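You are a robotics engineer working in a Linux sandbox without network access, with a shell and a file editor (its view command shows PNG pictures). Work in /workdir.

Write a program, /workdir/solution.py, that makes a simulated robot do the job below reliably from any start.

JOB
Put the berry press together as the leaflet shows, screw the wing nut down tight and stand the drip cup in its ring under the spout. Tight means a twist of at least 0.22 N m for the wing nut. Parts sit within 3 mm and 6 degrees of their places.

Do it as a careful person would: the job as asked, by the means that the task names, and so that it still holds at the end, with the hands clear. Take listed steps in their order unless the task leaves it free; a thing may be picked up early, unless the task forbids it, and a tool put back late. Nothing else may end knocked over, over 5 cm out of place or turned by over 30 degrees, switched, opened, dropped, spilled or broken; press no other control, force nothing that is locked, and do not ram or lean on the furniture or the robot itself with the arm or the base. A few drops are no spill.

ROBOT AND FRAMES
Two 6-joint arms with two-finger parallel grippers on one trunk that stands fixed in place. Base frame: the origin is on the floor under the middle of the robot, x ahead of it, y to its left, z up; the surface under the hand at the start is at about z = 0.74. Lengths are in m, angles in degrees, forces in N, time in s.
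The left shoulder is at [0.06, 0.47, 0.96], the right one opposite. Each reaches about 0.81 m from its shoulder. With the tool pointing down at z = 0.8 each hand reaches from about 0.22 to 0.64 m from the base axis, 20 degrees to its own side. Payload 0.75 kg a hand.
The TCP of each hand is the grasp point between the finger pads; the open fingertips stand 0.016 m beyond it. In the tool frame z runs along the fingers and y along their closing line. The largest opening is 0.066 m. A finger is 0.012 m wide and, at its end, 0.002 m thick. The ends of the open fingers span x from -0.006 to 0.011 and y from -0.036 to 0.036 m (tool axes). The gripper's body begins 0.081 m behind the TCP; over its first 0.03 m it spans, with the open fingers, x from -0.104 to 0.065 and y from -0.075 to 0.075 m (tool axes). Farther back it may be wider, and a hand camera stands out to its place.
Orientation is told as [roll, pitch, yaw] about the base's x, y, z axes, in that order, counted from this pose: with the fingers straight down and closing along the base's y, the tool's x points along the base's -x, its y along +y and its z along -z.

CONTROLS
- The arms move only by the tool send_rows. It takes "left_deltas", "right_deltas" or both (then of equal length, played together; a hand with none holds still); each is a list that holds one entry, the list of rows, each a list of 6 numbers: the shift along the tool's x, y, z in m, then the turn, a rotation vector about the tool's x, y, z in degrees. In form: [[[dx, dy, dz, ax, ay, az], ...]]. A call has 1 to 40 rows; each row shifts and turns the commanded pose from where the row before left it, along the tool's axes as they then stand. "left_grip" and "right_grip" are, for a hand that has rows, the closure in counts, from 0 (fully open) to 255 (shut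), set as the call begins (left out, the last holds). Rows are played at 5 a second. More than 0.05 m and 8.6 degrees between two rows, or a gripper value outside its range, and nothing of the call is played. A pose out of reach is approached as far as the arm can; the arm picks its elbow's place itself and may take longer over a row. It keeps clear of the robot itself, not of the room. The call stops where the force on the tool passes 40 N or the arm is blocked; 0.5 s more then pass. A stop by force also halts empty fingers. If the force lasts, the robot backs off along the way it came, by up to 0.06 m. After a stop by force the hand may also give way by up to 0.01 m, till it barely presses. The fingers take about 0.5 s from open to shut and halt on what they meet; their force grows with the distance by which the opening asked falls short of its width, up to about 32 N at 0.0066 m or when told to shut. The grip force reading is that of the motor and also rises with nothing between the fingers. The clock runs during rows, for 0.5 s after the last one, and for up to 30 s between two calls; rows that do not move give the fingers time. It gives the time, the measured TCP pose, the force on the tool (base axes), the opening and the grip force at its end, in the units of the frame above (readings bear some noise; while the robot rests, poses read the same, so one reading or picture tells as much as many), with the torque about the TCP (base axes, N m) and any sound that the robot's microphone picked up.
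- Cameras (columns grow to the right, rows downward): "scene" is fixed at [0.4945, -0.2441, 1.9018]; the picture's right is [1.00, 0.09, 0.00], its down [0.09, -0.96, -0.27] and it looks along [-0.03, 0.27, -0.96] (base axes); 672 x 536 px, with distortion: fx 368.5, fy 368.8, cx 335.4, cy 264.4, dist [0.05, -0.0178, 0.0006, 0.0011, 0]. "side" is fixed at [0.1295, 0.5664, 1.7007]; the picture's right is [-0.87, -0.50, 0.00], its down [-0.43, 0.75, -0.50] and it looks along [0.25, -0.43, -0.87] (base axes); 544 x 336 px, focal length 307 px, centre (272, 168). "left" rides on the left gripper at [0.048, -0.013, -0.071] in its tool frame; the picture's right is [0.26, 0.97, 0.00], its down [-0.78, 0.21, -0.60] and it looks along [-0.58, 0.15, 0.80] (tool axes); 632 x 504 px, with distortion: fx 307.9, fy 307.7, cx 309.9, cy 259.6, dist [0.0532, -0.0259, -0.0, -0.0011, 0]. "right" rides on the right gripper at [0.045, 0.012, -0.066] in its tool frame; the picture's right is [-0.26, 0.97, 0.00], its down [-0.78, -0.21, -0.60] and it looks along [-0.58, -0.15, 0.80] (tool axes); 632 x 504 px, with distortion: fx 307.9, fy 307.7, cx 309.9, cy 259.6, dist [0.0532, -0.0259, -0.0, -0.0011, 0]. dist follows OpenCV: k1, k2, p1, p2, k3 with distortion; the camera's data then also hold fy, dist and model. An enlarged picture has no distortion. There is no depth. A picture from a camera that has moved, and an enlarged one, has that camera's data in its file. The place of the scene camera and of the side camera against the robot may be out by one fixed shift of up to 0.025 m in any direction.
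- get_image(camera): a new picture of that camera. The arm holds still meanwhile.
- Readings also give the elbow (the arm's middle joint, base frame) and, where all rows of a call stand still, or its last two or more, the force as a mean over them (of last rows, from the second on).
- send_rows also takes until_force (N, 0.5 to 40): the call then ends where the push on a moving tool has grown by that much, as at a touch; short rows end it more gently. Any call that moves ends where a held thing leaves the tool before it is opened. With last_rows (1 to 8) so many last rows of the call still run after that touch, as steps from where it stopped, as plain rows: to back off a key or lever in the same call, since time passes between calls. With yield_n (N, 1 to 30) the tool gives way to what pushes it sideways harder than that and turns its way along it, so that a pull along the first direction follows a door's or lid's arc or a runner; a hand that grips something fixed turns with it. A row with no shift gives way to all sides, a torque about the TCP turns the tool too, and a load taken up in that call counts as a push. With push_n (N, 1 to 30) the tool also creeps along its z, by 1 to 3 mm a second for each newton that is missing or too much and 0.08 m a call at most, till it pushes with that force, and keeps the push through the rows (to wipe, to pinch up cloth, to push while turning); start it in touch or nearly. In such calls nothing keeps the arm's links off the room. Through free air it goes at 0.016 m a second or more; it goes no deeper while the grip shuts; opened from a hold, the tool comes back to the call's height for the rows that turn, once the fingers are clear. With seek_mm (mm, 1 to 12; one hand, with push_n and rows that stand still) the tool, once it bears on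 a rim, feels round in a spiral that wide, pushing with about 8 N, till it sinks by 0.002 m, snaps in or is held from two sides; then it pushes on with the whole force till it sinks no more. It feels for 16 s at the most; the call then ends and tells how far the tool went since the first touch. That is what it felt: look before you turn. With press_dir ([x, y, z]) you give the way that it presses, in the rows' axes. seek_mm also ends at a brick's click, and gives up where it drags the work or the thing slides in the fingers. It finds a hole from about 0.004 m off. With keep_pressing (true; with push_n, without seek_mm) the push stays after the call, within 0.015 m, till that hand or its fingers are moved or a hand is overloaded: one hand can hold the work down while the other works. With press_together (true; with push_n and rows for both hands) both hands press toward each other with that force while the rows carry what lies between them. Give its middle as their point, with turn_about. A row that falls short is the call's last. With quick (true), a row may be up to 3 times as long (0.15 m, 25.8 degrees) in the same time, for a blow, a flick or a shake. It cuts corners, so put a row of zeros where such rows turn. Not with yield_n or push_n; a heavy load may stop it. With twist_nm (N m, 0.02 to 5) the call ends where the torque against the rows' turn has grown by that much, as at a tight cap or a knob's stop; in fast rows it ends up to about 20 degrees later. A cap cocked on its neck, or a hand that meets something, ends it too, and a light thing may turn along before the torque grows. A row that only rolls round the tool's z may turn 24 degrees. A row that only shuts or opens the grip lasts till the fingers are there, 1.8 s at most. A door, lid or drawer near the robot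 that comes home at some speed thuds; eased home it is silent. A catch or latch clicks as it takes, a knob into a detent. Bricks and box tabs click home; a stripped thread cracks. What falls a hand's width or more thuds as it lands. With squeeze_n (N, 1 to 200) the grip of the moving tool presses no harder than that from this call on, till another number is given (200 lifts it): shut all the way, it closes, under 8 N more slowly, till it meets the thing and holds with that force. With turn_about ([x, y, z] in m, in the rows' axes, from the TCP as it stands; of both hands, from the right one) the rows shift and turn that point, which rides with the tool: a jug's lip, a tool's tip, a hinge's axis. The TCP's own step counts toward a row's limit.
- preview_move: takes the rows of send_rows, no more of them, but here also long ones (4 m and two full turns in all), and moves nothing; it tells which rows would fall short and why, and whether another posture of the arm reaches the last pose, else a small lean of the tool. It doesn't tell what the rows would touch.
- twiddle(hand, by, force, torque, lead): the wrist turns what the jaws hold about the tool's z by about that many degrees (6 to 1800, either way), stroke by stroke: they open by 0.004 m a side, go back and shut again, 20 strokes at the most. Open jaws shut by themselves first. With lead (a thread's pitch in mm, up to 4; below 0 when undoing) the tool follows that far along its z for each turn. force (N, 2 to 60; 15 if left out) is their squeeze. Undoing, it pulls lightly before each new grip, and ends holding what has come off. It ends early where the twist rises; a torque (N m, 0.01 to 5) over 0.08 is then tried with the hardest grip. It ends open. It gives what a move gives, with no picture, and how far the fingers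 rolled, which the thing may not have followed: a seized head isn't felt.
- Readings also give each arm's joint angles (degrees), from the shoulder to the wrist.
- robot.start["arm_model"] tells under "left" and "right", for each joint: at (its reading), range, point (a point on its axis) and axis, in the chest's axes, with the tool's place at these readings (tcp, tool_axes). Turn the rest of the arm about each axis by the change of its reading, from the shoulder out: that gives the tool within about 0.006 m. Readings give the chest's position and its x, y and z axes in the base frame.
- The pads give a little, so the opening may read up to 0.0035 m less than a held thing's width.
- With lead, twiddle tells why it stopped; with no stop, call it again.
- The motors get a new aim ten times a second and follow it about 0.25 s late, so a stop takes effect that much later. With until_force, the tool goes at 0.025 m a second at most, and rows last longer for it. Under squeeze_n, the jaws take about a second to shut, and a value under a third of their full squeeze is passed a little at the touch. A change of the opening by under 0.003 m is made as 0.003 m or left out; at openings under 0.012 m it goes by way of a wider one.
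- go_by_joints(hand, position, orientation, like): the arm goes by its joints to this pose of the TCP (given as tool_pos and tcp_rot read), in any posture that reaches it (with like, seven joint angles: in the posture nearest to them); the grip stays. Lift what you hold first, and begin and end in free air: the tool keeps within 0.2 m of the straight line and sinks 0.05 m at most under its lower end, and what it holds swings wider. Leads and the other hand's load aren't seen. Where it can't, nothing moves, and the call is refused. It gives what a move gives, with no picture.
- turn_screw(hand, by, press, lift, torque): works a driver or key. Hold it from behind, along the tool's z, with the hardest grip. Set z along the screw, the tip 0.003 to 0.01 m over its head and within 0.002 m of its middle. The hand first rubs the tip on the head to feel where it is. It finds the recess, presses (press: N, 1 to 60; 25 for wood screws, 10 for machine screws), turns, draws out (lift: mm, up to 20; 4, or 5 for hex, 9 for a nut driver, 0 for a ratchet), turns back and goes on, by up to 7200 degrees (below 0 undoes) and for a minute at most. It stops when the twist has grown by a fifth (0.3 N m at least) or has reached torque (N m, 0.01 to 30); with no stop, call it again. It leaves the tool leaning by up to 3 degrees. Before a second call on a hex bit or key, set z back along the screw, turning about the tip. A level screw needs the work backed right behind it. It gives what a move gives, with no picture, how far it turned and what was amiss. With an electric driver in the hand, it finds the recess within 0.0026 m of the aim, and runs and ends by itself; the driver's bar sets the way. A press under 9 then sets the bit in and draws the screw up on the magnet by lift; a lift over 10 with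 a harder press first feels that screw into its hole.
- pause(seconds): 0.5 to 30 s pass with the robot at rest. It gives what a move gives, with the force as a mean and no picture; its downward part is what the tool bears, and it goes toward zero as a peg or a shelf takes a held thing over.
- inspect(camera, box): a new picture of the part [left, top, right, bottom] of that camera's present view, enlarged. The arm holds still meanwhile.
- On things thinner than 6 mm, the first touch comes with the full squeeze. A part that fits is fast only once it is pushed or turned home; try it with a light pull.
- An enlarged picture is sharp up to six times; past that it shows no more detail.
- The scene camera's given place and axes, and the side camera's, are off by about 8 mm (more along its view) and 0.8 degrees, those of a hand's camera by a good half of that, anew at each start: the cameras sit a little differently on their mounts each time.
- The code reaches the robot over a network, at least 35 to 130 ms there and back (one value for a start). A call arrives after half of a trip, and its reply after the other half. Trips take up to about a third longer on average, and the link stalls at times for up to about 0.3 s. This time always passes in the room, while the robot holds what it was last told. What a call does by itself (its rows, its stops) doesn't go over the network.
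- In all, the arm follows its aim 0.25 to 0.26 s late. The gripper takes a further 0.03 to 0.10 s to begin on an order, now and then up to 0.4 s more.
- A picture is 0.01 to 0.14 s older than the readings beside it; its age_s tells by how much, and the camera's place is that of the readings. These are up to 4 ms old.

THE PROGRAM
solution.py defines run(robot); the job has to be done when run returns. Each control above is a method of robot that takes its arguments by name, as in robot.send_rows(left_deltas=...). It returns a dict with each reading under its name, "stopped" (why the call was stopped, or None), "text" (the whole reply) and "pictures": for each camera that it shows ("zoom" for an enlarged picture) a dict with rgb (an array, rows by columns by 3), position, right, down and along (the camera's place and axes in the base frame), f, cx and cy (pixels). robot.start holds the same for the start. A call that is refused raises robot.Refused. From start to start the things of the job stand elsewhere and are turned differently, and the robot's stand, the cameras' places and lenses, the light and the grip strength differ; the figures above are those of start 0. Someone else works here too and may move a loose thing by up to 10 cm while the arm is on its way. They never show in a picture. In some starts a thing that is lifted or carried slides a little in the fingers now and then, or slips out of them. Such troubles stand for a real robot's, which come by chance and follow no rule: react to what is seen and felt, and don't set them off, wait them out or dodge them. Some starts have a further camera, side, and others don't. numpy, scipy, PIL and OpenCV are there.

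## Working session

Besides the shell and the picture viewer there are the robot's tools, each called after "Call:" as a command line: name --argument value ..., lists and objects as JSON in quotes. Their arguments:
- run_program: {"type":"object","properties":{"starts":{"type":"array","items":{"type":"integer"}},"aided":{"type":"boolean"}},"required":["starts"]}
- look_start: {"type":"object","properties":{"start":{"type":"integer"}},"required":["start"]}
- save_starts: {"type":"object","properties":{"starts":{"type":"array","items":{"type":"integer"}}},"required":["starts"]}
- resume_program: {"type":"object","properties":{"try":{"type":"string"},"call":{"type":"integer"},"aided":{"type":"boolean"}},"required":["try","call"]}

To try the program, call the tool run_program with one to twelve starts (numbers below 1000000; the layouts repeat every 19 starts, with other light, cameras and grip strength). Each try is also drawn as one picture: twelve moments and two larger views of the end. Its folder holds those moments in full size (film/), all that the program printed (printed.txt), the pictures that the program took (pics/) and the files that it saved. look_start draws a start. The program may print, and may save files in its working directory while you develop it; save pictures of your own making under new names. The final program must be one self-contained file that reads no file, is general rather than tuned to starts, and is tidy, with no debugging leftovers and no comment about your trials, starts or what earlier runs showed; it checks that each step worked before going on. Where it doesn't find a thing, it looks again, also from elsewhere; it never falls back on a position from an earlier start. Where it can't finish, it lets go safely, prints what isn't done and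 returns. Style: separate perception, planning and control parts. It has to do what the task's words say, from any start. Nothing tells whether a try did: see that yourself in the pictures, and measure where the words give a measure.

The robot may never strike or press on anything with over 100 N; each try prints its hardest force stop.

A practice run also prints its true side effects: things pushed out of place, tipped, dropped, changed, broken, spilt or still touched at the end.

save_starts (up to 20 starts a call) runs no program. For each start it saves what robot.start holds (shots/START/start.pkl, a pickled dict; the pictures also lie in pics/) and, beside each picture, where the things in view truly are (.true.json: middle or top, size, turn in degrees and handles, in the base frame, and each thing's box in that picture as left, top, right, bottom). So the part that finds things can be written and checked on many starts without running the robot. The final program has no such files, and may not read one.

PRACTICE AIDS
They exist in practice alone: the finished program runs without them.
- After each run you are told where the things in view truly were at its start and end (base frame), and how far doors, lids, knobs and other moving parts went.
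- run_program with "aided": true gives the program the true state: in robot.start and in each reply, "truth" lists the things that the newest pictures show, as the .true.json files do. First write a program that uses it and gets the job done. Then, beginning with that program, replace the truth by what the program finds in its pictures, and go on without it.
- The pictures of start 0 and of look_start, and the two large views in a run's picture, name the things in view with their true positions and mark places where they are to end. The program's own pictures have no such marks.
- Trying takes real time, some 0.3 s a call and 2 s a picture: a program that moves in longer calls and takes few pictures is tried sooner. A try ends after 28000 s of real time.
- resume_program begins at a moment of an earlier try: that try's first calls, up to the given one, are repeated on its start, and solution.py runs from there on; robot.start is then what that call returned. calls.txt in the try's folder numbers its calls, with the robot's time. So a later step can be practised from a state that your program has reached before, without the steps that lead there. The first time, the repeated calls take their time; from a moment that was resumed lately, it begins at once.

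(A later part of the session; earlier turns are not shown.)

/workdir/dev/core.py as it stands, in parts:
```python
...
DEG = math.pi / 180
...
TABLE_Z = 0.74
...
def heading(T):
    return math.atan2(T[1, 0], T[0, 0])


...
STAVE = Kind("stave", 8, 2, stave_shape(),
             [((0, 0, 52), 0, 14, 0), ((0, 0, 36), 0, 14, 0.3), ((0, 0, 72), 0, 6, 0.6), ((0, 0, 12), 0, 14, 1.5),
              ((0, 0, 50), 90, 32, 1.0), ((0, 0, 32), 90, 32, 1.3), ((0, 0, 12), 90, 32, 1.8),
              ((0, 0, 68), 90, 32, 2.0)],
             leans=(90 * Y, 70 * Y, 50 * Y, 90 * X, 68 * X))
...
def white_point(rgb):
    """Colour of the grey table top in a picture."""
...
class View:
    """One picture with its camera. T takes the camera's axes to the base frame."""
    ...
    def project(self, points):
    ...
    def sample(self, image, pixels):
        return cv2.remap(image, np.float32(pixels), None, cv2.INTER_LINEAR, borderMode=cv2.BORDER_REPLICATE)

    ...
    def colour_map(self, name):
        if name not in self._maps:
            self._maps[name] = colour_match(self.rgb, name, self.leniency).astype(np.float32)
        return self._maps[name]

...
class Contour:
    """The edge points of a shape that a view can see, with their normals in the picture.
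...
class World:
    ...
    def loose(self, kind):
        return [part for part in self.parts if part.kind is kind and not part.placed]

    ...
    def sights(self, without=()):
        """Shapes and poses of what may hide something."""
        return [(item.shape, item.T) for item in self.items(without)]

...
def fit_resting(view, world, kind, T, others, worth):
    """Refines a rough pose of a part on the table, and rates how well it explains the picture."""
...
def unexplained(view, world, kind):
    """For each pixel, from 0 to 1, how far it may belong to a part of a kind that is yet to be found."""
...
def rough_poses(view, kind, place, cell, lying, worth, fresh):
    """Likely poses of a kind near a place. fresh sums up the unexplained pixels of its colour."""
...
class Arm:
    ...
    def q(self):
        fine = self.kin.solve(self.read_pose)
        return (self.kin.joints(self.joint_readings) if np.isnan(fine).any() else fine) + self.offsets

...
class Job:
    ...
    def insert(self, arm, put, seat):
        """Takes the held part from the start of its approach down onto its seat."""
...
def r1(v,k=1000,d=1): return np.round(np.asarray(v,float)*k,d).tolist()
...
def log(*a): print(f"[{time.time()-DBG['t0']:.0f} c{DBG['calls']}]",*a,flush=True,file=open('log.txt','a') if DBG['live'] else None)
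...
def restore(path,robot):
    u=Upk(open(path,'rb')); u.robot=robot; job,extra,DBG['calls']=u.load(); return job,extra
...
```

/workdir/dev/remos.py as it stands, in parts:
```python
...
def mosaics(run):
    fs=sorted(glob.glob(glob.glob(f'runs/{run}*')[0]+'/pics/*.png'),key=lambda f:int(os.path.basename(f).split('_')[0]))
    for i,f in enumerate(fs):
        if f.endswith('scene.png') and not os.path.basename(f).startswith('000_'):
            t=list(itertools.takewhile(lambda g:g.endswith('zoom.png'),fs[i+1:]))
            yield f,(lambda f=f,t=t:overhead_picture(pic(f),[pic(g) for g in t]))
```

View /tmp/v.jpg

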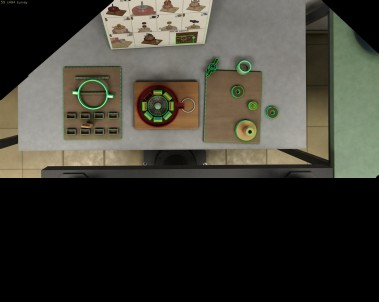

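```bash
cd /workdir && python3 -c "
import cv2
im=cv2.imread('runs/069_start78/s059.jpg'); print(im.shape)
cv2.imwrite('/tmp/v.jpg',im)"; cat src/37_detect.py; ls runs/069_start78/pics | tail -22
```

```text
(1000, 2125, 3)
ON_TABLE = spread((5 * MM, 5 * MM, 1 * MM), (0.1 * DEG, 0.1 * DEG, 2 * DEG))


def press_guesses(view):
    """Rough poses of the press, from the largest red patches in a view."""
    mask = cv2.morphologyEx(np.uint8(view.colour_map("red") > 0.5), cv2.MORPH_OPEN, np.ones((5, 5)))
    _, _, stats, middles = cv2.connectedComponentsWithStats(mask)
    for k in np.argsort(-stats[1:, 4])[:2] + 1:
        place = view.at_height(middles[k], TABLE_Z + DISH_FLOOR)[0] - DISH_FLOOR * Z
        poses = [upright(place, yaw * DEG) for yaw in range(0, 360, 6)]
        for _, T in slide_search(view, PRESS, poses, 25 * MM, resolution=400)[:1]:
            yield T


def find_press(view, others=()):
    """A first calibration from the press in the overhead view, or None. Other views may show where to look."""
    for source in (view, *others):
        for T in press_guesses(source):
            calibration = Calibration(view.T, T)
            fit = refine(view, PRESS, T, calibration.doubt(None, T), reach=10 if source is view else 30)
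            if fit.quality > (0.55 if source is view else 0.45):
                calibration.learn(None, fit, T)
                return calibration
    return None


def find_fixtures(view, world):
    """Finds the two trays beside the press and the leaflet behind it. The trays level the scene camera."""
    calibration, found = world.calibration, []
    for shape, places in ((RACK, [(-0.3, 0)]), (TRAY, [(0.33, 0)]), (LEAFLET, [(x, 0.27) for x in (-0.22, 0, 0.22)])):
        view.T, hits = calibration.scene, []
        for x, y in places:
            poses = [world.press @ upright([x, y, 0], yaw * DEG) for yaw in range(-21, 22, 3)]
            hits += slide_search(view, shape, poses, 130 * MM, resolution=300)[:1]
        for _, T in sorted(hits, key=lambda pair: -pair[0])[:1]:
            fit = refine(view, shape, T, calibration.doubt(None, T, ON_TABLE), reach=14)
            if fit.quality > 0.45:
                found.append((shape, inverse(view.T) @ fit.T))
                if shape is not LEAFLET:
                    calibration.learn(None, fit, T, ON_TABLE)
    view.T = calibration.scene
    for shape, seen in found:
        T = view.T @ seen
        world.fixtures.append(Item(shape, upright([*T[:2, 3], TABLE_Z], heading(T))))


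def bare_table(view, world):
    """Points of the smooth grey surface that reaches in between the things, kept well inside its edges."""
    log = np.log(cv2.resize(view.rgb, None, fx=0.25, fy=0.25, interpolation=cv2.INTER_AREA) + 0.03)
    rough = cv2.morphologyEx(log, cv2.MORPH_GRADIENT, np.ones((3, 3))).max(2)
    plain = (np.abs(np.diff(log, axis=2)).max(2) < 0.08) & (np.abs(log[..., 1]) < 0.5) & (rough < 0.06)
    _, labels = cv2.connectedComponents(cv2.erode(np.uint8(plain), np.ones((2, 2))), connectivity=4)
    cells = np.argwhere(cv2.erode(np.uint8(plain), np.ones((7, 7))))[::5]
    points, labels = view.at_height(4.0 * cells[:, ::-1], TABLE_Z), labels[tuple(cells.T)]
    return points[np.isin(labels, labels[world.on_table(points, -20 * MM)]), :2]


def fit_resting(view, world, kind, T, others, worth):
    """Refines a rough pose of a part on the table, and rates how well it explains the picture."""
    lying = T[2, 2] < 0.9
    for again in range(2):
        start = world.rest(kind, T, view.eye)
        slope = 7 * DEG if lying else 1 * DEG + 0.3 * angle_between(start[:3, 2], Z)
        cov = spread_about(start, start[:3, 3] if lying else apply(start, kind.shape.middle),
                           spread((3 * MM, 3 * MM, 1.5 * MM), (slope, slope, 6 * DEG)))
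        fit = refine(view, kind.shape, start, cov, others)
        T = fit.T
        if fit.merit < 0.35:
            break
        if kind is HOOP and not again:
            turns = [T @ upright((0, 0, 0), yaw * DEG) for yaw in range(0, 180, 3)]
            T = slide_search(view, LUGS, turns, 0, resolution=1000)[0][1]
    contour = Contour(view, kind.shape, fit.T, others, 100)
    if len(contour) < 12:
        return Fit(T, cov)
    fit.merit *= min(1.0, 0.15 + view.sample(worth, (contour.pixels - 3 * contour.normals)[None]).mean())
    if kind is STAVE:
        beyond = (contour.pixels + 4 * contour.normals)[None]
        outside = view.sample(np.uint8(view.outline(kind.shape, fit.T)), beyond) == 0
        spill = view.sample(view.colour_map(kind.colour), beyond) * (view.sample(worth, beyond) > 0.9)
        fit.merit *= 1 - 0.6 * spill[outside].sum() / (outside.sum() + 1)
        if 0.12 < fit.T[2, 2] < 0.9 and not world.props_up(kind, fit.T):
            fit.merit *= 0.8
    inside = np.min([item.distance(apply(fit.T, kind.points)) for item in world.items()], axis=0)
    inside = (inside < -1.5 * MM) & (apply(fit.T, kind.points)[:, 2] > TABLE_Z + 10 * MM)
    fit.merit *= 1 - min(0.5, 2 * inside.mean())
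    middle = apply(fit.T, kind.shape.middle)
    fit.merit *= 0.8 ** sum(item.kind is kind and np.linalg.norm(item.middle - middle) < 25 * MM
                            for item in world.letdowns)
    return fit


def unexplained(view, world, kind):
    """For each pixel, from 0 to 1, how far it may belong to a part of a kind that is yet to be found."""
    worth = np.ones((view.height, view.width), np.float32)
    worth[view.outline(PRESS_BULK, world.press)] = 0.65 if kind.colour == "wood" else 1.0
    worth[view.outline(PRESS_BODY, world.press)] = 0.45
    for item in world.items():
        if item.kind or item.shape is LEAFLET:
            worth[view.outline(item.shape, item.T)] = 0.0 if item.kind is kind else 0.45
    return worth


def detect(view, world, kind, lying=False, least=0.5):
    """Adds to the world the parts of a kind that it lacks and that the view shows."""
    worth = unexplained(view, world, kind)
    cell = float(np.clip(4 * MM * (view.eye[2] - TABLE_Z) / kind.height, 25 * MM, 110 * MM))
    cells = [np.array([x, y, TABLE_Z]) for x in np.arange(0.16 + cell, 0.8 + cell, 1.8 * cell)
             for y in np.arange(-0.8 + cell, 0.8 + cell, 1.8 * cell)]
    hunches = {}
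    while world.lacks(kind):
        others, fresh = world.sights(), cv2.integral(view.colour_map(kind.colour) * (worth > 0.5))
        for k, place in enumerate(cells):
            if k not in hunches:
                hunches[k] = [fit_resting(view, world, kind, T, others, worth)
                              for T in rough_poses(view, kind, place, cell, lying, worth, fresh)]
        best = best_of(itertools.chain(*hunches.values()))
        if best is None or best.merit < least:
            return
        part = Item(kind.shape, best.T, kind)
        part.merit = best.merit  #D
        world.parts.append(part)
        worth[view.outline(part.shape, part.T)] = 0
        hunches = {k: fits for k, fits in hunches.items()
                   if all(np.linalg.norm(apply(fit.T, kind.shape.middle) - part.middle) > 55 * MM for fit in fits)}


def rough_poses(view, kind, place, cell, lying, worth, fresh):
    """Likely poses of a kind near a place. fresh sums up the unexplained pixels of its colour."""
    middle = place + Z * kind.height / 2
    pixel, scale = view.project(middle), view.scale(middle)
    (u0, v0), (u1, v1) = (np.clip(pixel + side * cell * scale, 0, (view.width, view.height)).astype(int)
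                          for side in (-1, 1))
    if view.depth(middle) < 0.05 or fresh[v1, u1] - fresh[v0, u1] - fresh[v1, u0] + fresh[v0, u0] < 1e-4 * scale ** 2:
        return []
    found = []
    for postures in kind.postures if lying else kind.postures[:1]:
        poses = [frame(place - R @ kind.shape.middle * [1, 1, 0] + Z * (4 * MM - (kind.shape.corners @ R[2]).min()), R)
                 for R in postures]
        found += slide_search(view, kind.shape, poses, cell, worth=worth)[:3 if kind is STAVE else 1]
    bar = max([0.25] + [0.75 * score for score, _ in found])
    return [T for score, T in found if score > bar]


def detect_all(view, world):
    """Looks for all missing parts that are plain to see."""
    for kind in KINDS:
        detect(view, world, kind, least=0.66 if kind is STAVE else 0.5)
    detect(view, world, STAVE, lying=True, least=0.6)
531_zoom.json
531_zoom.png
532_zoom.json
532_zoom.png
533_zoom.json
533_zoom.png
534_zoom.json
534_zoom.png
535_zoom.json
535_zoom.png
536_zoom.json
536_zoom.png
537_zoom.json
537_zoom.png
538_zoom.json
538_zoom.png
539_zoom.json
539_zoom.png
540_zoom.json
540_zoom.png
541_zoom.json
541_zoom.png
```

View /tmp/v.jpg

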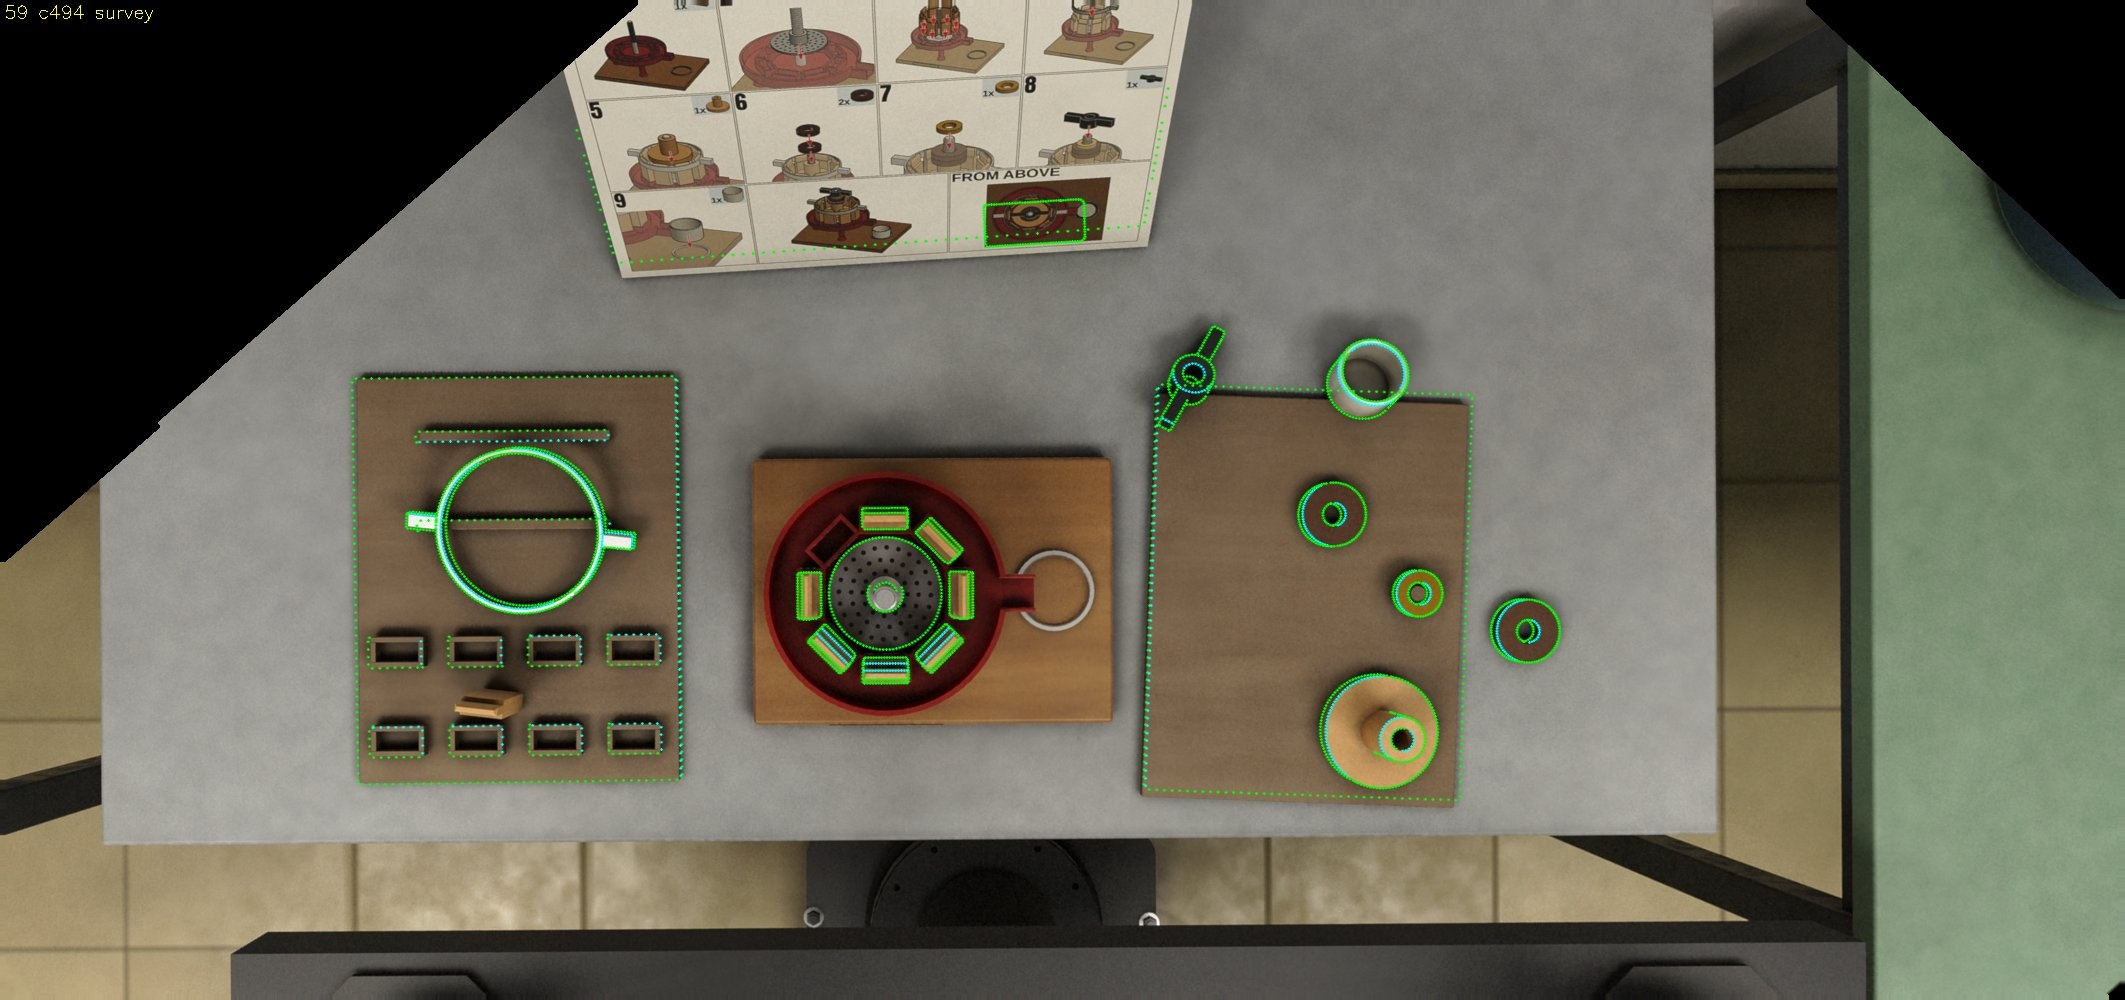

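```bash
cd /workdir && ls runs/069_start78/pics | grep -v zoom | grep scene; ls dev/*.py | tr '\n' ' '; cat src/32_mosaic.py; cat runs/069_start78/pics/541_zoom.json | head -c 600; grep -n "LEAFLET\b" src/20_models.py; sed -n 1,140p src/30_vision.py
```

```text
000_scene.json
000_scene.png
007_scene.json
007_scene.png
454_scene.json
454_scene.png
508_scene.json
508_scene.png
525_scene.json
525_scene.png
dev/armfit.py dev/armfit0.py dev/armfit2.py dev/basefit.py dev/build.py dev/bundle.py dev/colors.py dev/core.py dev/dbg.py dev/det.py dev/dimfit.py dev/dry.py dev/dryh.py dev/e_ahead.py dev/e_board.py dev/e_cal.py dev/e_crank.py dev/e_creep.py dev/e_cup.py dev/e_droop.py dev/e_droop2.py dev/e_droop3.py dev/e_firm.py dev/e_full.py dev/e_fullfirm.py dev/e_ins.py dev/e_margin.py dev/e_mosaic.py dev/e_nut.py dev/e_parts.py dev/e_rel.py dev/e_stack.py dev/e_step.py dev/e_tight.py dev/e_undo.py dev/e_zoom.py dev/e_zoom2.py dev/ed.py dev/exp.py dev/ff.py dev/fingerfit.py dev/grid.py dev/hp.py dev/hv.py dev/kin.py dev/lag.py dev/lag2.py dev/lib0.py dev/m.py dev/mont.py dev/mos.py dev/partfit.py dev/pc.py dev/plan.py dev/reach.py dev/rect.py dev/remos.py dev/sfit.py dev/sn.py dev/stat.py dev/stavefit.py dev/t.py dev/t2.py dev/t3.py dev/t4.py dev/top.py dev/tt.py dev/tw.py dev/tw2.py dev/tw3.py dev/tw4.py dev/viz.py dev/why.py dev/worlds.py dev/wr.py dev/wr_cov.py dev/wrench.py dev/z2.py dev/z3.py dev/z4.py def overhead_picture(wide, tiles, scale=1250):
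    """Joins enlarged pictures of the scene camera into one that looks straight down on the table."""
    whole = View(wide, np.ones(3))
    eye, size = whole.eye, np.array([1.7, 0.8]) * scale
    width, height = size.astype(int)
    picture = dict(rgb=np.zeros((height, width, 3), np.uint8), position=eye, right=-Y, down=-X, along=-Z,
                   f=scale * (eye[2] - TABLE_Z), cx=(0.85 - eye[1]) * scale, cy=(0.92 - eye[0]) * scale)
    grid = np.stack(np.meshgrid(np.arange(4.5, width, 10), np.arange(4.5, height, 10)), -1)
    table = View(picture, np.ones(3)).at_height(grid, TABLE_Z).reshape(*grid.shape[:2], 3)

    def pixels_in(view):
        return cv2.resize(np.float32(view.project(table)), (width, height), interpolation=cv2.INTER_LINEAR)

    base = cv2.remap(np.float32(whole.raw), pixels_in(whole), None, cv2.INTER_LINEAR)
    total, weights = base * 1e-3, np.full((height, width), 1e-3, np.float32)
    for tile in tiles:
        view = View(tile, np.ones(3))
        u, v = cv2.split(pixels_in(view))
        weight = np.clip(np.minimum(np.minimum(u, view.width - 1 - u), np.minimum(v, view.height - 1 - v)), 0, 20)
        x, y, w, h = cv2.boundingRect(np.uint8(weight > 0))
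        if min(w, h) > 20:
            part = np.s_[y:y + h, x:x + w]
            rgb = view.sample(np.float32(view.raw), np.dstack([u[part], v[part]]))
            gain = np.median(((base[part] + 2) / (rgb + 2))[::4, ::4][weight[part][::4, ::4] > 0], axis=0)
            total[part] += rgb * gain * weight[part][..., None]
            weights[part] += weight[part]
    picture["rgb"] = np.uint8(np.clip(total / weights[..., None], 0, 255))
    return picture
{"position": [0.4755, 0.1341, 1.9022], "right": [-0.6549, 0.7557, 0.0], "down": [0.7476, 0.6479, -0.1459], "along": [-0.1103, -0.0956, -0.9893], "f": 1642.0, "cx": -427.6, "cy": -413.5, "age_s": 0.023}39:LEAFLET = Shape({"paper": [Block(np.array([(x, y + back, z) for x in (-210, 210) for y, z in ((0, 1), (150, 261))
# ======================================================================================
# Perception: pictures and model fitting
# ======================================================================================

# Colour classes after white balance: ranges of log(R/G), log(G/B) and of the brightness
# relative to the table top. The first two are corrected for the paling of bright colours.
# A second set of ranges is for a face that mirrors the light.
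COLOURS = {
    "red": [((0.50, 3.0), (-0.6, 0.7), (0.02, 1.4))],
    "wood": [((0.215, 0.50), (0.325, 0.85), (0.18, 2.2))],
    "tray": [((0.12, 0.26), (0.16, 0.35), (0.25, 1.2))],
    "brown": [((0.235, 0.65), (0.04, 0.37), (0.08, 1.0)), ((0.135, 0.35), (0.04, 0.175), (0.55, 1.5))],
    "brass": [((-0.20, 0.70), (0.80, 4.0), (0.12, 2.0)), ((-0.05, 0.22), (0.50, 4.0), (0.7, 2.5))],
    "pale": [((-0.10, 0.11), (-0.10, 0.20), (0.40, 3.0))],
    "paper": [((-0.10, 0.11), (-0.06, 0.20), (1.15, 3.0))],
    "steel": [((-0.12, 0.30), (-0.12, 0.30), (0.20, 3.0))],
    "black": [((-0.11, 0.13), (-0.11, 0.15), (0.0, 0.52))],
}
ORIENTATIONS = 8


def white_point(rgb):
    """Colour of the grey table top in a picture."""
    pixels = rgb[::3, ::3].reshape(-1, 3).astype(float) + 1
    tint, level = np.diff(np.log(pixels), axis=1), pixels.mean(1)
    middle, lit = np.zeros(2), level > 0.42 * np.percentile(level, 97)
    for width in (0.2, 0.12, 0.07, 0.05):
        grey = lit & (np.abs(tint - middle).max(1) < width)
        if grey.sum() < 50:
            return np.full(3, np.percentile(level, 75))
        middle = np.median(tint[grey], axis=0)
    colour = np.exp(np.r_[0, np.cumsum(middle)])
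    return colour / colour.mean() * np.percentile(level[grey], 40)


def exposed_white(rgb, tint):
    """The table's colour in a picture of a camera whose tint is known but whose exposure varies."""
    pixels = rgb[::3, ::3].reshape(-1, 3) / (tint / tint.mean()) + 1
    level = pixels.mean(1)
    grey = (np.abs(np.diff(np.log(pixels), axis=1)).max(1) < 0.06) & (level > 0.9 * level.mean())
    white = np.percentile(level[grey], 40) if grey.mean() > 0.03 else 1.55 * level.mean()
    return tint / tint.mean() * white


def colour_match(rgb, name, least=0.0):
    """How well white-balanced colours fit a class, from least to 1."""
    log, level = np.log(rgb + 0.03), (rgb[..., 0] + rgb[..., 1] + rgb[..., 2]) / 3
    gain = 0.7 + 0.55 * level
    values, best = (gain * (log[..., 0] - log[..., 1]), gain * (log[..., 1] - log[..., 2]), level), least
    for ranges in COLOURS[name]:
        match = 1.0
        for value, (low, high), soft in zip(values, ranges, (0.05, 0.07, 0.08)):
            match = match * np.clip(np.minimum(value - low, high - value) / soft + 0.5, 0, 1)
        best = np.maximum(best, match)
    return best


class View:
    """One picture with its camera. T takes the camera's axes to the base frame."""

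    def __init__(self, picture, white, T=None, blur=0.7):
        self.raw = picture["rgb"]
        self.height, self.width = self.raw.shape[:2]
        self.rgb = cv2.GaussianBlur(self.raw.astype(np.float32) / np.float32(white), (0, 0), blur)
        self.focal = np.array([picture["f"], picture.get("fy", picture["f"])], float)
        self.centre = np.array([picture["cx"], picture["cy"]], float) - 0.5
        self.dist = np.array(picture.get("dist", np.zeros(5)), float)
        self.T = camera_frame(picture) if T is None else T
        self.usable = np.ones((self.height, self.width), bool)
        self.leniency, self._maps = 0.0, {}

    def lenient(self):
        """The same view, in which any colour passes for half of a match, so that shapes count for more."""
        other = copy.copy(self)
        other.leniency, other._maps = 0.55, {}
        return other

    @property
    def eye(self):
        return self.T[:3, 3]

    def depth(self, points):
        return (points - self.eye) @ self.T[:3, 2]

    def project(self, points):
        local = (np.asarray(points) - self.eye) @ self.T[:3, :3]
        depth = np.maximum(local[..., 2], 1e-4)
        x, y = local[..., 0] / depth, local[..., 1] / depth
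        k1, k2, p1, p2, k3 = self.dist
        r2 = np.minimum(x * x + y * y, 2.2)
        gain = 1 + r2 * (k1 + r2 * (k2 + r2 * k3))
        bent = np.stack([x * gain + 2 * p1 * x * y + p2 * (r2 + 2 * x * x),
                         y * gain + 2 * p2 * x * y + p1 * (r2 + 2 * y * y)], -1)
        return bent * self.focal + self.centre

    def rays(self, pixels):
        flat = (np.reshape(pixels, (-1, 1, 2)) - self.centre) / self.focal
        flat = cv2.undistortPoints(flat, np.eye(3), self.dist)[:, 0]
        return unit(np.c_[flat, np.ones(len(flat))] @ self.T[:3, :3].T)

    def at_height(self, pixels, z):
        rays = self.rays(pixels)
        return self.eye + rays * ((z - self.eye[2]) / np.minimum(rays[:, 2], -1e-3))[:, None]

    def scale(self, point):
        """Pixels per metre at a point."""
        return self.focal[0] / max(self.depth(point), 0.01)

    def shows(self, pixels, margin=2):
        u, v = np.rint(np.clip(np.moveaxis(pixels, -1, 0), -1e5, 1e5)).astype(int)
        inside = (u >= margin) & (v >= margin) & (u < self.width - margin) & (v < self.height - margin)
        return inside & self.usable[np.clip(v, 0, self.height - 1), np.clip(u, 0, self.width - 1)]

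    def sample(self, image, pixels):
        return cv2.remap(image, np.float32(pixels), None, cv2.INTER_LINEAR, borderMode=cv2.BORDER_REPLICATE)

    def window(self, point, half, resolution):
        """A small square view that looks straight at a point, and its pixels' places in this one."""
        R = turn_between(self.T[:3, 2], point - self.eye) @ self.T[:3, :3]
        size, focal = 2 * half + 1, resolution * np.linalg.norm(point - self.eye)
        line = (np.arange(2 * size) - size + 0.5) / (2 * focal)
        points = self.eye + np.dstack([*np.meshgrid(line, line), np.ones((2 * size, 2 * size))]) @ R.T
        pixels = np.float32(self.project(points))
        rgb, pixels = (cv2.resize(image, (size, size), interpolation=cv2.INTER_AREA)
                       for image in (self.sample(self.rgb, pixels), pixels))
        window = View(dict(rgb=rgb, f=focal, cx=size / 2, cy=size / 2), 1, frame(self.eye, R), blur=0.4)
        window.usable, window.leniency = self.shows(pixels), self.leniency
        return window, pixels

    def outline(self, shape, T):
        """Mask of the pixels that the hulls of a shape's solids cover."""
        mask = np.zeros((self.height, self.width), np.uint8)
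        for solid in shape.solids:
            corners = apply(T, solid.corners)
            if self.depth(corners).min() > 0.01:
                cv2.fillConvexPoly(mask, cv2.convexHull(np.int32(self.project(corners).round())), 1)
        return mask > 0

    def colour_map(self, name):
        if name not in self._maps:
```

```bash
cd /workdir && sed -n 140,373p src/30_vision.py; sed -n 36,44p src/20_models.py; cat dev/remos.py dev/det.py | head -60
```

```text
        if name not in self._maps:
            self._maps[name] = colour_match(self.rgb, name, self.leniency).astype(np.float32)
        return self._maps[name]

    def edge_maps(self):
        """For each edge direction, how near each pixel is to such an edge (0 to 1)."""
        if "edges" not in self._maps:
            level = self.rgb.mean(2) + 0.08
            mix = np.float32([[1 / 3, 1 / 3, 1 / 3], [1, -1, 0], [0, 1, -1]])
            channels = self.rgb @ mix.T
            gx, gy = (cv2.Sobel(channels, cv2.CV_32F, i, 1 - i) / (4 * level[..., None]) for i in (1, 0))
            xx, xy, yy = (gx * gx).sum(2), (gx * gy).sum(2), (gy * gy).sum(2)
            size = np.sqrt(np.hypot(xx - yy, 2 * xy))
            strength = np.clip((size - 0.03) / (size + 0.05), 0, 1) * self.usable
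            direction = np.arctan2(2 * xy, xx - yy)
            self._maps["edges"] = np.stack([
                cv2.GaussianBlur(strength * np.maximum(np.cos(direction - k * 2 * math.pi / ORIENTATIONS), 0) ** 2,
                                 (0, 0), 1.0) for k in range(ORIENTATIONS)]).astype(np.float32)
        return self._maps["edges"]


def camera_frame(picture):
    axes = np.array([picture["right"], picture["down"], picture["along"]], float).T
    return frame(picture["position"], Rotation.from_matrix(axes).as_matrix())


class Contour:
    """The edge points of a shape that a view can see, with their normals in the picture.

    A normal points off the shape at an outline and toward the darker face at a crease.
    A face that is seen at a glancing angle shines and loses its colour.
    """

    def __init__(self, view, shape, T, others=(), most=400):
        eye = apply(inverse(T), view.eye)
        rows = shape.edges(eye)
        to_eye = unit(eye - rows[:, :3])
        facing = np.c_[(rows[:, 6:9] * to_eye).sum(1), (rows[:, 9:12] * to_eye).sum(1)]
        light = np.c_[rows[:, 6:9] @ T[2, :3], rows[:, 9:12] @ T[2, :3]]
        crease = facing.min(1) > 0
        faint = (np.abs(light[:, 0] - light[:, 1]) < 0.45) | (facing.min(1) < 0.06)
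        keep = (facing.max(1) > 0) & ~(crease & faint)
        lengths = keep * np.linalg.norm(np.cross(rows[:, 3:6], to_eye), axis=1)
        keep &= np.diff(np.floor(np.cumsum(np.minimum(1.25 * lengths, 1))), prepend=0) > 0
        self.possible = max(keep.sum(), 1)
        world = apply(T, rows[:, :3])
        keep &= (view.depth(world) > 0.01) & view.shows(view.project(world), 4)
        index = np.flatnonzero(keep)
        lifted = apply(T, rows[index, :3] + 0.35 * MM * (rows[index, 6:9] + rows[index, 9:12] + to_eye[index]))
        for solid, place in ((shape, T), *others):
            back = inverse(place)
            clear = ~solid.blocks_view(apply(back, lifted), apply(back, view.eye))
            index, lifted = index[clear], lifted[clear]
        self.seen = len(index)
        if len(index) > most:
            index = index[np.linspace(0, len(index) - 1, most).astype(int)]
        rows, facing, light, self.crease = rows[index], facing[index], light[index], crease[index]
        first = np.where(self.crease, light[:, 0] > light[:, 1], facing[:, 0] > facing[:, 1])
        own = np.where(first[:, None], rows[:, 6:9], rows[:, 9:12])
        other = np.where(first[:, None], rows[:, 9:12], rows[:, 6:9])
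        self.on_top = np.where(first, light[:, 0], light[:, 1]) > 0.8
        self.glancing = facing.max(1) < 0.2
        self.colours = [(name, rows[:, 12] == k) for k, name in enumerate(shape.colours)]
        self.local, self.points = rows[:, :3], apply(T, rows[:, :3])
        self.pixels = view.project(self.points)
        tangent = unit(view.project(apply(T, self.local + 1e-4 * rows[:, 3:6])) - self.pixels)
        self.normals = np.c_[-tangent[:, 1], tangent[:, 0]]
        off_face = other + own * np.where(self.crease, -(own * other).sum(1), 1)[:, None]
        outward = view.project(apply(T, self.local + 1e-4 * off_face)) - self.pixels
        self.normals *= np.where((outward * self.normals).sum(1) < 0, -1, 1)[:, None]

    def __len__(self):
        return len(self.points)

    def jacobian(self, view, origin):
        """Motion of each point along its normal, in pixels, per step of the shape."""
        rate = np.stack([((view.project(self.points + 1e-5 * axis) - self.pixels) * self.normals).sum(1)
                         for axis in np.eye(3)], 1) / 1e-5
        return np.c_[rate, np.cross(self.points - origin, rate)]

    def candidates(self, view, reach):
        """Offsets and weights of the picture's edges along each normal."""
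        steps = np.arange(-reach - 4, reach + 5)
        line = self.pixels[:, None] + steps[:, None] * self.normals[:, None]
        across = 1.3 * np.c_[-self.normals[:, 1], self.normals[:, 0]][:, None]
        rgb = sum(view.sample(view.rgb, line + side * across) for side in (-1, 0, 1)) / 3
        change, mean = rgb[:, 2:] - rgb[:, :-2], (rgb[:, 2:] + rgb[:, :-2]) / 2 + 0.06
        level = mean.mean(2)
        darker = -change.mean(2) / level
        tint = np.linalg.norm(change + darker[..., None] * mean, axis=2) / level
        size = np.hypot(darker, 2.5 * tint) * level
        before, here, after = size[:, 1:-3], size[:, 2:-2], size[:, 3:-1]
        contrast = here / level[:, 2:-2]
        match = np.zeros(rgb.shape[:2])
        for name, chosen in self.colours:
            match[chosen] = colour_match(rgb[chosen], name, view.leniency)
        inner, outer = np.maximum(match[:, :-6], match[:, 1:-5]), np.maximum(match[:, 5:-1], match[:, 6:])
        inner[self.glancing] = np.maximum(inner[self.glancing], 0.8)
        wrong_way = np.where(darker[:, 2:-2] < 0, outer, 0) * np.where(self.crease | self.on_top, 0.85, 0.2)[:, None]
        weight = np.clip((contrast - 0.02) / (contrast + 0.05), 0, 1) * (0.15 + 0.85 * inner) * (1 - wrong_way)
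        weight *= np.where(self.crease[:, None], 0.3 + 0.7 * outer, 1 - 0.3 * outer)
        weight *= (here > before) & (here >= after) & view.shows(line[:, 3:-3])
        offset = steps[3:-3] + 0.5 * (after - before) / np.maximum(2 * here - before - after, 1e-6)
        best = np.argsort(-weight, axis=1)[:, :3 + reach // 4]
        return np.take_along_axis(offset, best, 1), np.take_along_axis(weight, best, 1)


class Fit:
    """Result of fitting a shape to a picture."""

    def __init__(self, T, cov, quality=0.0, seen=0.0, support=0.0):
        self.T, self.cov, self.quality, self.seen, self.support = T, cov, quality, seen, support
        self.merit = quality * min(1.0, 0.4 + 0.8 * seen)
    def sigma(self):  #D
        return np.sqrt(np.diag(self.cov))  #D


def best_of(fits, default=None):
    return max(fits, key=lambda fit: fit.merit, default=default)


def emphasis(J, information):
    """Weights of the contour points that let a short edge, which alone pins down some motion, count like a long one."""
    leverage = ((J @ np.linalg.inv(J.T @ J * (50 / len(J)) + information)) * J).sum(1)
    return 0.4 / len(J) + 0.6 * leverage / leverage.sum()


def best_step(J, offsets, weights, cov, mean, reach):
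    """Random search for the step that puts the most contour points on edges."""
    random = np.random.default_rng(0)
    grid = np.arange(-reach - 1, reach + 2)
    information, middle, width = np.linalg.inv(cov), mean, cov
    best, shares = np.zeros(6), emphasis(J, information)
    for blur in (0.3 * reach, 0.2 * reach, 0.13 * reach, 0.08 * reach):
        table = (weights[..., None] * np.exp(-0.5 * ((grid - offsets[..., None]) / max(blur, 1.0)) ** 2)).max(1)
        table[:, [0, -1]] = 0
        steps = np.vstack([best, middle + random.standard_normal((500, 6)) @ np.linalg.cholesky(width).T])
        cells = np.clip(np.rint(steps @ J.T) + reach + 1, 0, len(grid) - 1).astype(int)
        away = steps - mean
        score = table[np.arange(len(J)), cells] @ shares - 0.003 * ((away @ information) * away).sum(1)
        elite = steps[np.argsort(-score)[:30]]
        best, middle, width = elite[0], elite[:10].mean(0), np.cov(elite.T) + 0.01 * cov
    return best


def refine(view, shape, T, cov, others=(), start=None, reach=None):
    """Fits a shape's edges to the picture, given a prior pose T and its covariance."""
    prior, information = T, np.linalg.inv(cov)
    T = T if start is None else start
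    fit = Fit(T, cov)
    for stage, widths in enumerate(((2.5, 1.8), (1.8, 1.3, 1.0), (1.0, 0.8, 0.8))):
        contour = Contour(view, shape, T, others, 200 if stage == 0 else 400)
        if len(contour) < 12:
            return Fit(prior, cov)
        J, mean = contour.jacobian(view, T[:3, 3]), step_between(T, prior)
        doubt = np.percentile(np.sqrt(((J @ cov) * J).sum(1)), 80)
        span = int(np.clip(2.5 * doubt if reach is None else reach, 4, 30)) if stage == 0 else 4
        offsets, weights = contour.candidates(view, span)
        step = np.zeros(6)
        if span > 4:
            narrowed = cov * min(1.0, (span / (2.5 * doubt)) ** 2)
            step = best_step(J, offsets, weights, narrowed, mean if start is None else step, span)
        trust = min(1.0, 50 / len(contour)) / 0.5 ** 2
        for width in widths:
            support = weights * np.exp(-0.5 * ((offsets - (J @ step)[:, None]) / width) ** 2)
            target = np.take_along_axis(offsets, support.argmax(1)[:, None], 1)[:, 0]
            weighted = J.T * (support.max(1) * trust)
            total = weighted @ J + information
            step = np.linalg.solve(total, weighted @ target + information @ mean)
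        T = moved(T, step)
        errors, strengths = np.abs(offsets - (J @ step)[:, None]), np.minimum(weights / 0.4, 1)
        fit = Fit(T, np.linalg.inv(total), (strengths * (errors < 1.2)).max(1).mean(), contour.seen / contour.possible,
                  (strengths / (1 + (errors / 1.5) ** 3)).max(1) @ emphasis(J, information))
    return fit


def thorough_fit(view, shape, T, cov, others=(), start=None, reach=None, hops=12):
    """Refines a pose, then hops along the directions that the picture pins down least, in case a better fit lies there.

    A poor fit gets a second opinion that goes less by colour, as light may gleam on a part.
    """
    random, information = np.random.default_rng(0), np.linalg.inv(cov)

    def rated(fit, trust=1.0):
        away = step_between(T, fit.T)
        fit.quality *= trust
        fit.merit = trust * fit.support * min(1.0, 0.4 + 0.8 * fit.seen) - 0.003 * min(away @ information @ away, 30)
        return fit

    best = rated(refine(view, shape, T, cov, others, start, reach))
    for hop in range(hops):
        loose = np.linalg.inv(0.5 * information + np.linalg.inv(best.cov) / (100, 400, 1600)[hop % 3])
        step = np.linalg.cholesky(loose) @ random.standard_normal(6) * (hop < hops - 1)
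        best = best_of([best, rated(refine(view, shape, T, cov, others, moved(best.T, step), 7))])
    if best.quality < 0.55:
        best = best_of([best, rated(refine(view.lenient(), shape, T, cov, others, best.T, 7), 0.8)])
    return best


def slide_search(view, shape, poses, radius, others=(), worth=None, resolution=550):
    """Slides the contour of each pose over the picture; returns (score, pose) pairs, best first.

    The poses lie close together and slide level. worth weighs the picture's pixels.
    """
    middle = np.mean([apply(T, shape.middle) for T in poses], axis=0)
    reach, half = int(radius * resolution) + 1, int((radius + 1.3 * shape.radius) * resolution) + 8
    window, source = view.window(middle, half, resolution)
    weight = 1.0 if worth is None else view.sample(worth, source)
    size = (2 * reach + 1,) * 2
    edges, colours = (sliding_window_view(maps, size, axis=(1, 2)) for maps in (
        window.edge_maps(), np.stack([window.colour_map(name) * weight for name in shape.colours])))
    remoteness = 0.03 * (np.square(np.indices(size) - reach)).sum(0) / reach ** 2
    results = []
    for T in poses:
        contour = Contour(window, shape, T, others, 64)
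        if len(contour) < 12:
            continue

        def at(offset):
            corner = np.rint(contour.pixels + offset * contour.normals).astype(int) - reach
            return np.clip(corner, 0, window.width - size[0]).T[::-1]

        bins = np.rint(np.arctan2(*contour.normals.T[::-1]) * ORIENTATIONS / math.pi).astype(int) % ORIENTATIONS
        kinds = np.argmax([chosen for _, chosen in contour.colours], axis=0)
        inside, outside = colours[(kinds, *at(-1.3))], colours[(kinds, *at(2.2))]
        outside[~contour.crease] = 1 - outside[~contour.crease]
        edge = edges[(bins, *at(0))]
        score = (0.2 * edge + inside * (0.8 * edge + 0.25 * outside)).mean(0)
        score *= min(1.0, 0.5 + 0.7 * contour.seen / contour.possible)
        row, column = np.unravel_index(np.argmax(score - remoteness), size)
        point = apply(T, shape.middle)
        place = window.at_height(window.project(point) + [column - reach, row - reach], point[2])[0]
        results.append((score[row, column], shifted(T, place - point)))
    return sorted(results, key=lambda pair: -pair[0])
              + [box((x - 20.6, x + 20.6), (y - 11.8, y + 11.8), (8, 20))
                 for x in (-93.4, -31.1, 31.1, 93.4) for y in (-55.7, -125.9)]}, 6 * MM)
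TRAY = Shape({"tray": [box((-124.7, 124.7), (-160.9, 160.9), (0, 8))], None: [tube(0, 13, 8, 16, 87, 5)]}, 6 * MM)
LEAFLET = Shape({"paper": [Block(np.array([(x, y + back, z) for x in (-210, 210) for y, z in ((0, 1), (150, 261))
                                           for back in (0, 4)]) * MM)],
                 None: [box((-210, 210), (4, 190), (0, 3))]}, 8 * MM, lambda p: p[:, 2] < 130)


def stave_shape():
# rebuilds the overhead pictures of a run from its saved pictures
import sys,glob,json; sys.path.insert(0,'dev')
from det import *
def pic(f):
    d=json.load(open(f[:-3]+'json')); d['rgb']=cv2.imread(f)[:,:,::-1].copy()
    for k in ('position','right','down','along'): d[k]=np.array(d[k])
    return d
def mosaics(run):
    fs=sorted(glob.glob(glob.glob(f'runs/{run}*')[0]+'/pics/*.png'),key=lambda f:int(os.path.basename(f).split('_')[0]))
    for i,f in enumerate(fs):
        if f.endswith('scene.png') and not os.path.basename(f).startswith('000_'):
            t=list(itertools.takewhile(lambda g:g.endswith('zoom.png'),fs[i+1:]))
            yield f,(lambda f=f,t=t:overhead_picture(pic(f),[pic(g) for g in t]))
import sys,time; sys.path.insert(0,'dev')
from core import *; from viz import *
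NAME={k.name:k for k in KINDS}; NAME['basket stave']=STAVE; NAME['steel hoop']=HOOP
def survey(p):
    v=View(p,white_point(p['rgb'][250:750,400:1700]))
    cal=find_press(v); v.T=cal.scene; w=World(cal)
    find_fixtures(v,w); detect_all(v,w)
    return v,w
def report(s,w,truth):
    pairs=[]
    for t in truth:
        c=[q for q in w.parts if q.kind is NAME[t['name']]]
        q=min(c,key=lambda q:np.linalg.norm(q.middle-t['centre'])) if c else None
        pairs.append((t,q))
    d=np.array([q.middle-t['centre'] for t,q in pairs if q]); P=np.array([t['centre'] for t,q in pairs if q]); ok=np.linalg.norm(d-np.median(d,0),axis=1)<.02
    A=np.c_[np.ones(len(P)),P[:,:2]]; C=np.linalg.lstsq(A[ok],d[ok],rcond=None)[0]; C[:,2]=0
    out=[]
    for t,q in pairs:
        if q is None: out.append(f"MISSING {t['name']}"); continue
        e=(q.middle-t['centre']-np.r_[1,t['centre'][:2]]@C)*1000; tilt=angle_between(q.T[:3,2],Z)/DEG
        ye=wrap(heading(q.T)/DEG-t['yaw'],180) if q.kind.fold and t['tilt']<25 else 0
        if np.linalg.norm(e)>4 or abs(tilt-t['tilt'])>6 or abs(ye)>7 or q.merit<.55: out.append(f"{t['name']}@{t['centre'][:2]} e{np.round(e)} tilt {tilt:.0f}/{t['tilt']} yaw {ye:.0f} m{q.merit:.2f}")
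    print(s,len(w.fixtures),len(w.parts),'|'.join(out),flush=True)
if __name__=='__main__':
    for s in eval(sys.argv[1]):
        p,truth,wide=pickle.load(open(f'dev/mos{s}.pkl','rb')); t=time.time()
        v,w=survey(p); print(round(time.time()-t),end='s '); report(s,w,truth)
        im=draw(v,[(i.shape,i.T,(0,255,0)) for i in w.fixtures+w.parts],k=1)
        cv2.imwrite(f'dev/det{s}.png',im[100:900,100:2000])
```

```bash
cd /workdir && export OMP_NUM_THREADS=1 && cat > /tmp/a78.py <<'E'
import sys,os; sys.path.insert(0,'dev')
from remos import *
import core
job,ex=restore('runs/069_start78/ck0444_stave_7.pkl',None)
w=job.world
ms=list(mosaics('069_start78'))
p=ms[-1][1]()
v=View(p,white_point(p['rgb'][250:750,400:1700])); v.T=w.calibration.scene
print('white',white_point(p['rgb'][250:750,400:1700]))
false=[q for q in w.loose(STAVE) if q.T[0,3]>.7][0]
w.parts=[q for q in w.parts if q.kind is not STAVE or q.placed]
worth=unexplained(v,w,STAVE)
others=w.sights()
f=fit_resting(v,w,STAVE,false.T,others,worth); print('false',f.merit,f.quality,f.seen,r1(f.T[:3,3]))
c=Contour(v,STAVE.shape,f.T,others,100); print(len(c),v.sample(worth,(c.pixels-3*c.normals)[None]).mean())
fresh=cv2.integral(v.colour_map('wood')*(worth>.5))
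for T in rough_poses(v,STAVE,np.array([.354,.43,TABLE_Z]),.06,True,worth,fresh):
    f=fit_resting(v,w,STAVE,T,others,worth); print(round(f.merit,2),round(f.quality,2),round(f.seen,2),r1(f.T[:3,3]),r1(f.T[:3,2],1,2),round(heading(f.T)/DEG))
u,vv=v.project(np.array([.354,.43,.78])).astype(int)
sl=np.s_[vv-50:vv+50,u-70:u+70]
a=cv2.resize(p['rgb'][sl][:,:,::-1],None,fx=5,fy=5,interpolation=cv2.INTER_CUBIC); b=cv2.resize(np.uint8(np.dstack([v.colour_map('wood')[sl]]*3)*255),None,fx=5,fy=5)
cv2.imwrite('/tmp/v.jpg',np.hstack([a,b]))
rgb=v.rgb[sl]; 
for (y,x) in ((50,60),(55,60),(45,80),(45,90),(50,90),(42,70),(20,20)):
    r=rgb[y,x]; l=r.mean(); g=.7+.55*l; lg=np.log(r+.03); print(y,x,np.round([g*(lg[0]-lg[1]),g*(lg[1]-lg[2]),l],2))
E
python3 /tmp/a78.py
```

```text
white [128.25927286 126.23944179 120.50128535]
false 0.5333119487596298 0.7471394033306351 0.4375 [738.1, -31.8, 749.8]
59 0.9524795
0.55 0.56 0.99 [356.7, 428.5, 748.0] [-0.03, 0.0, 1.0] -6
0.53 0.55 0.99 [356.8, 428.5, 748.0] [-0.03, -0.0, 1.0] 174
50 60 [0.33 0.5  0.66]
55 60 [0.31 0.54 1.31]
45 80 [0.33 0.49 0.49]
45 90 [0.34 0.57 0.83]
50 90 [0.34 0.6  0.81]
42 70 [0.3  0.4  0.54]
20 20 [0.21 0.23 0.75]
```

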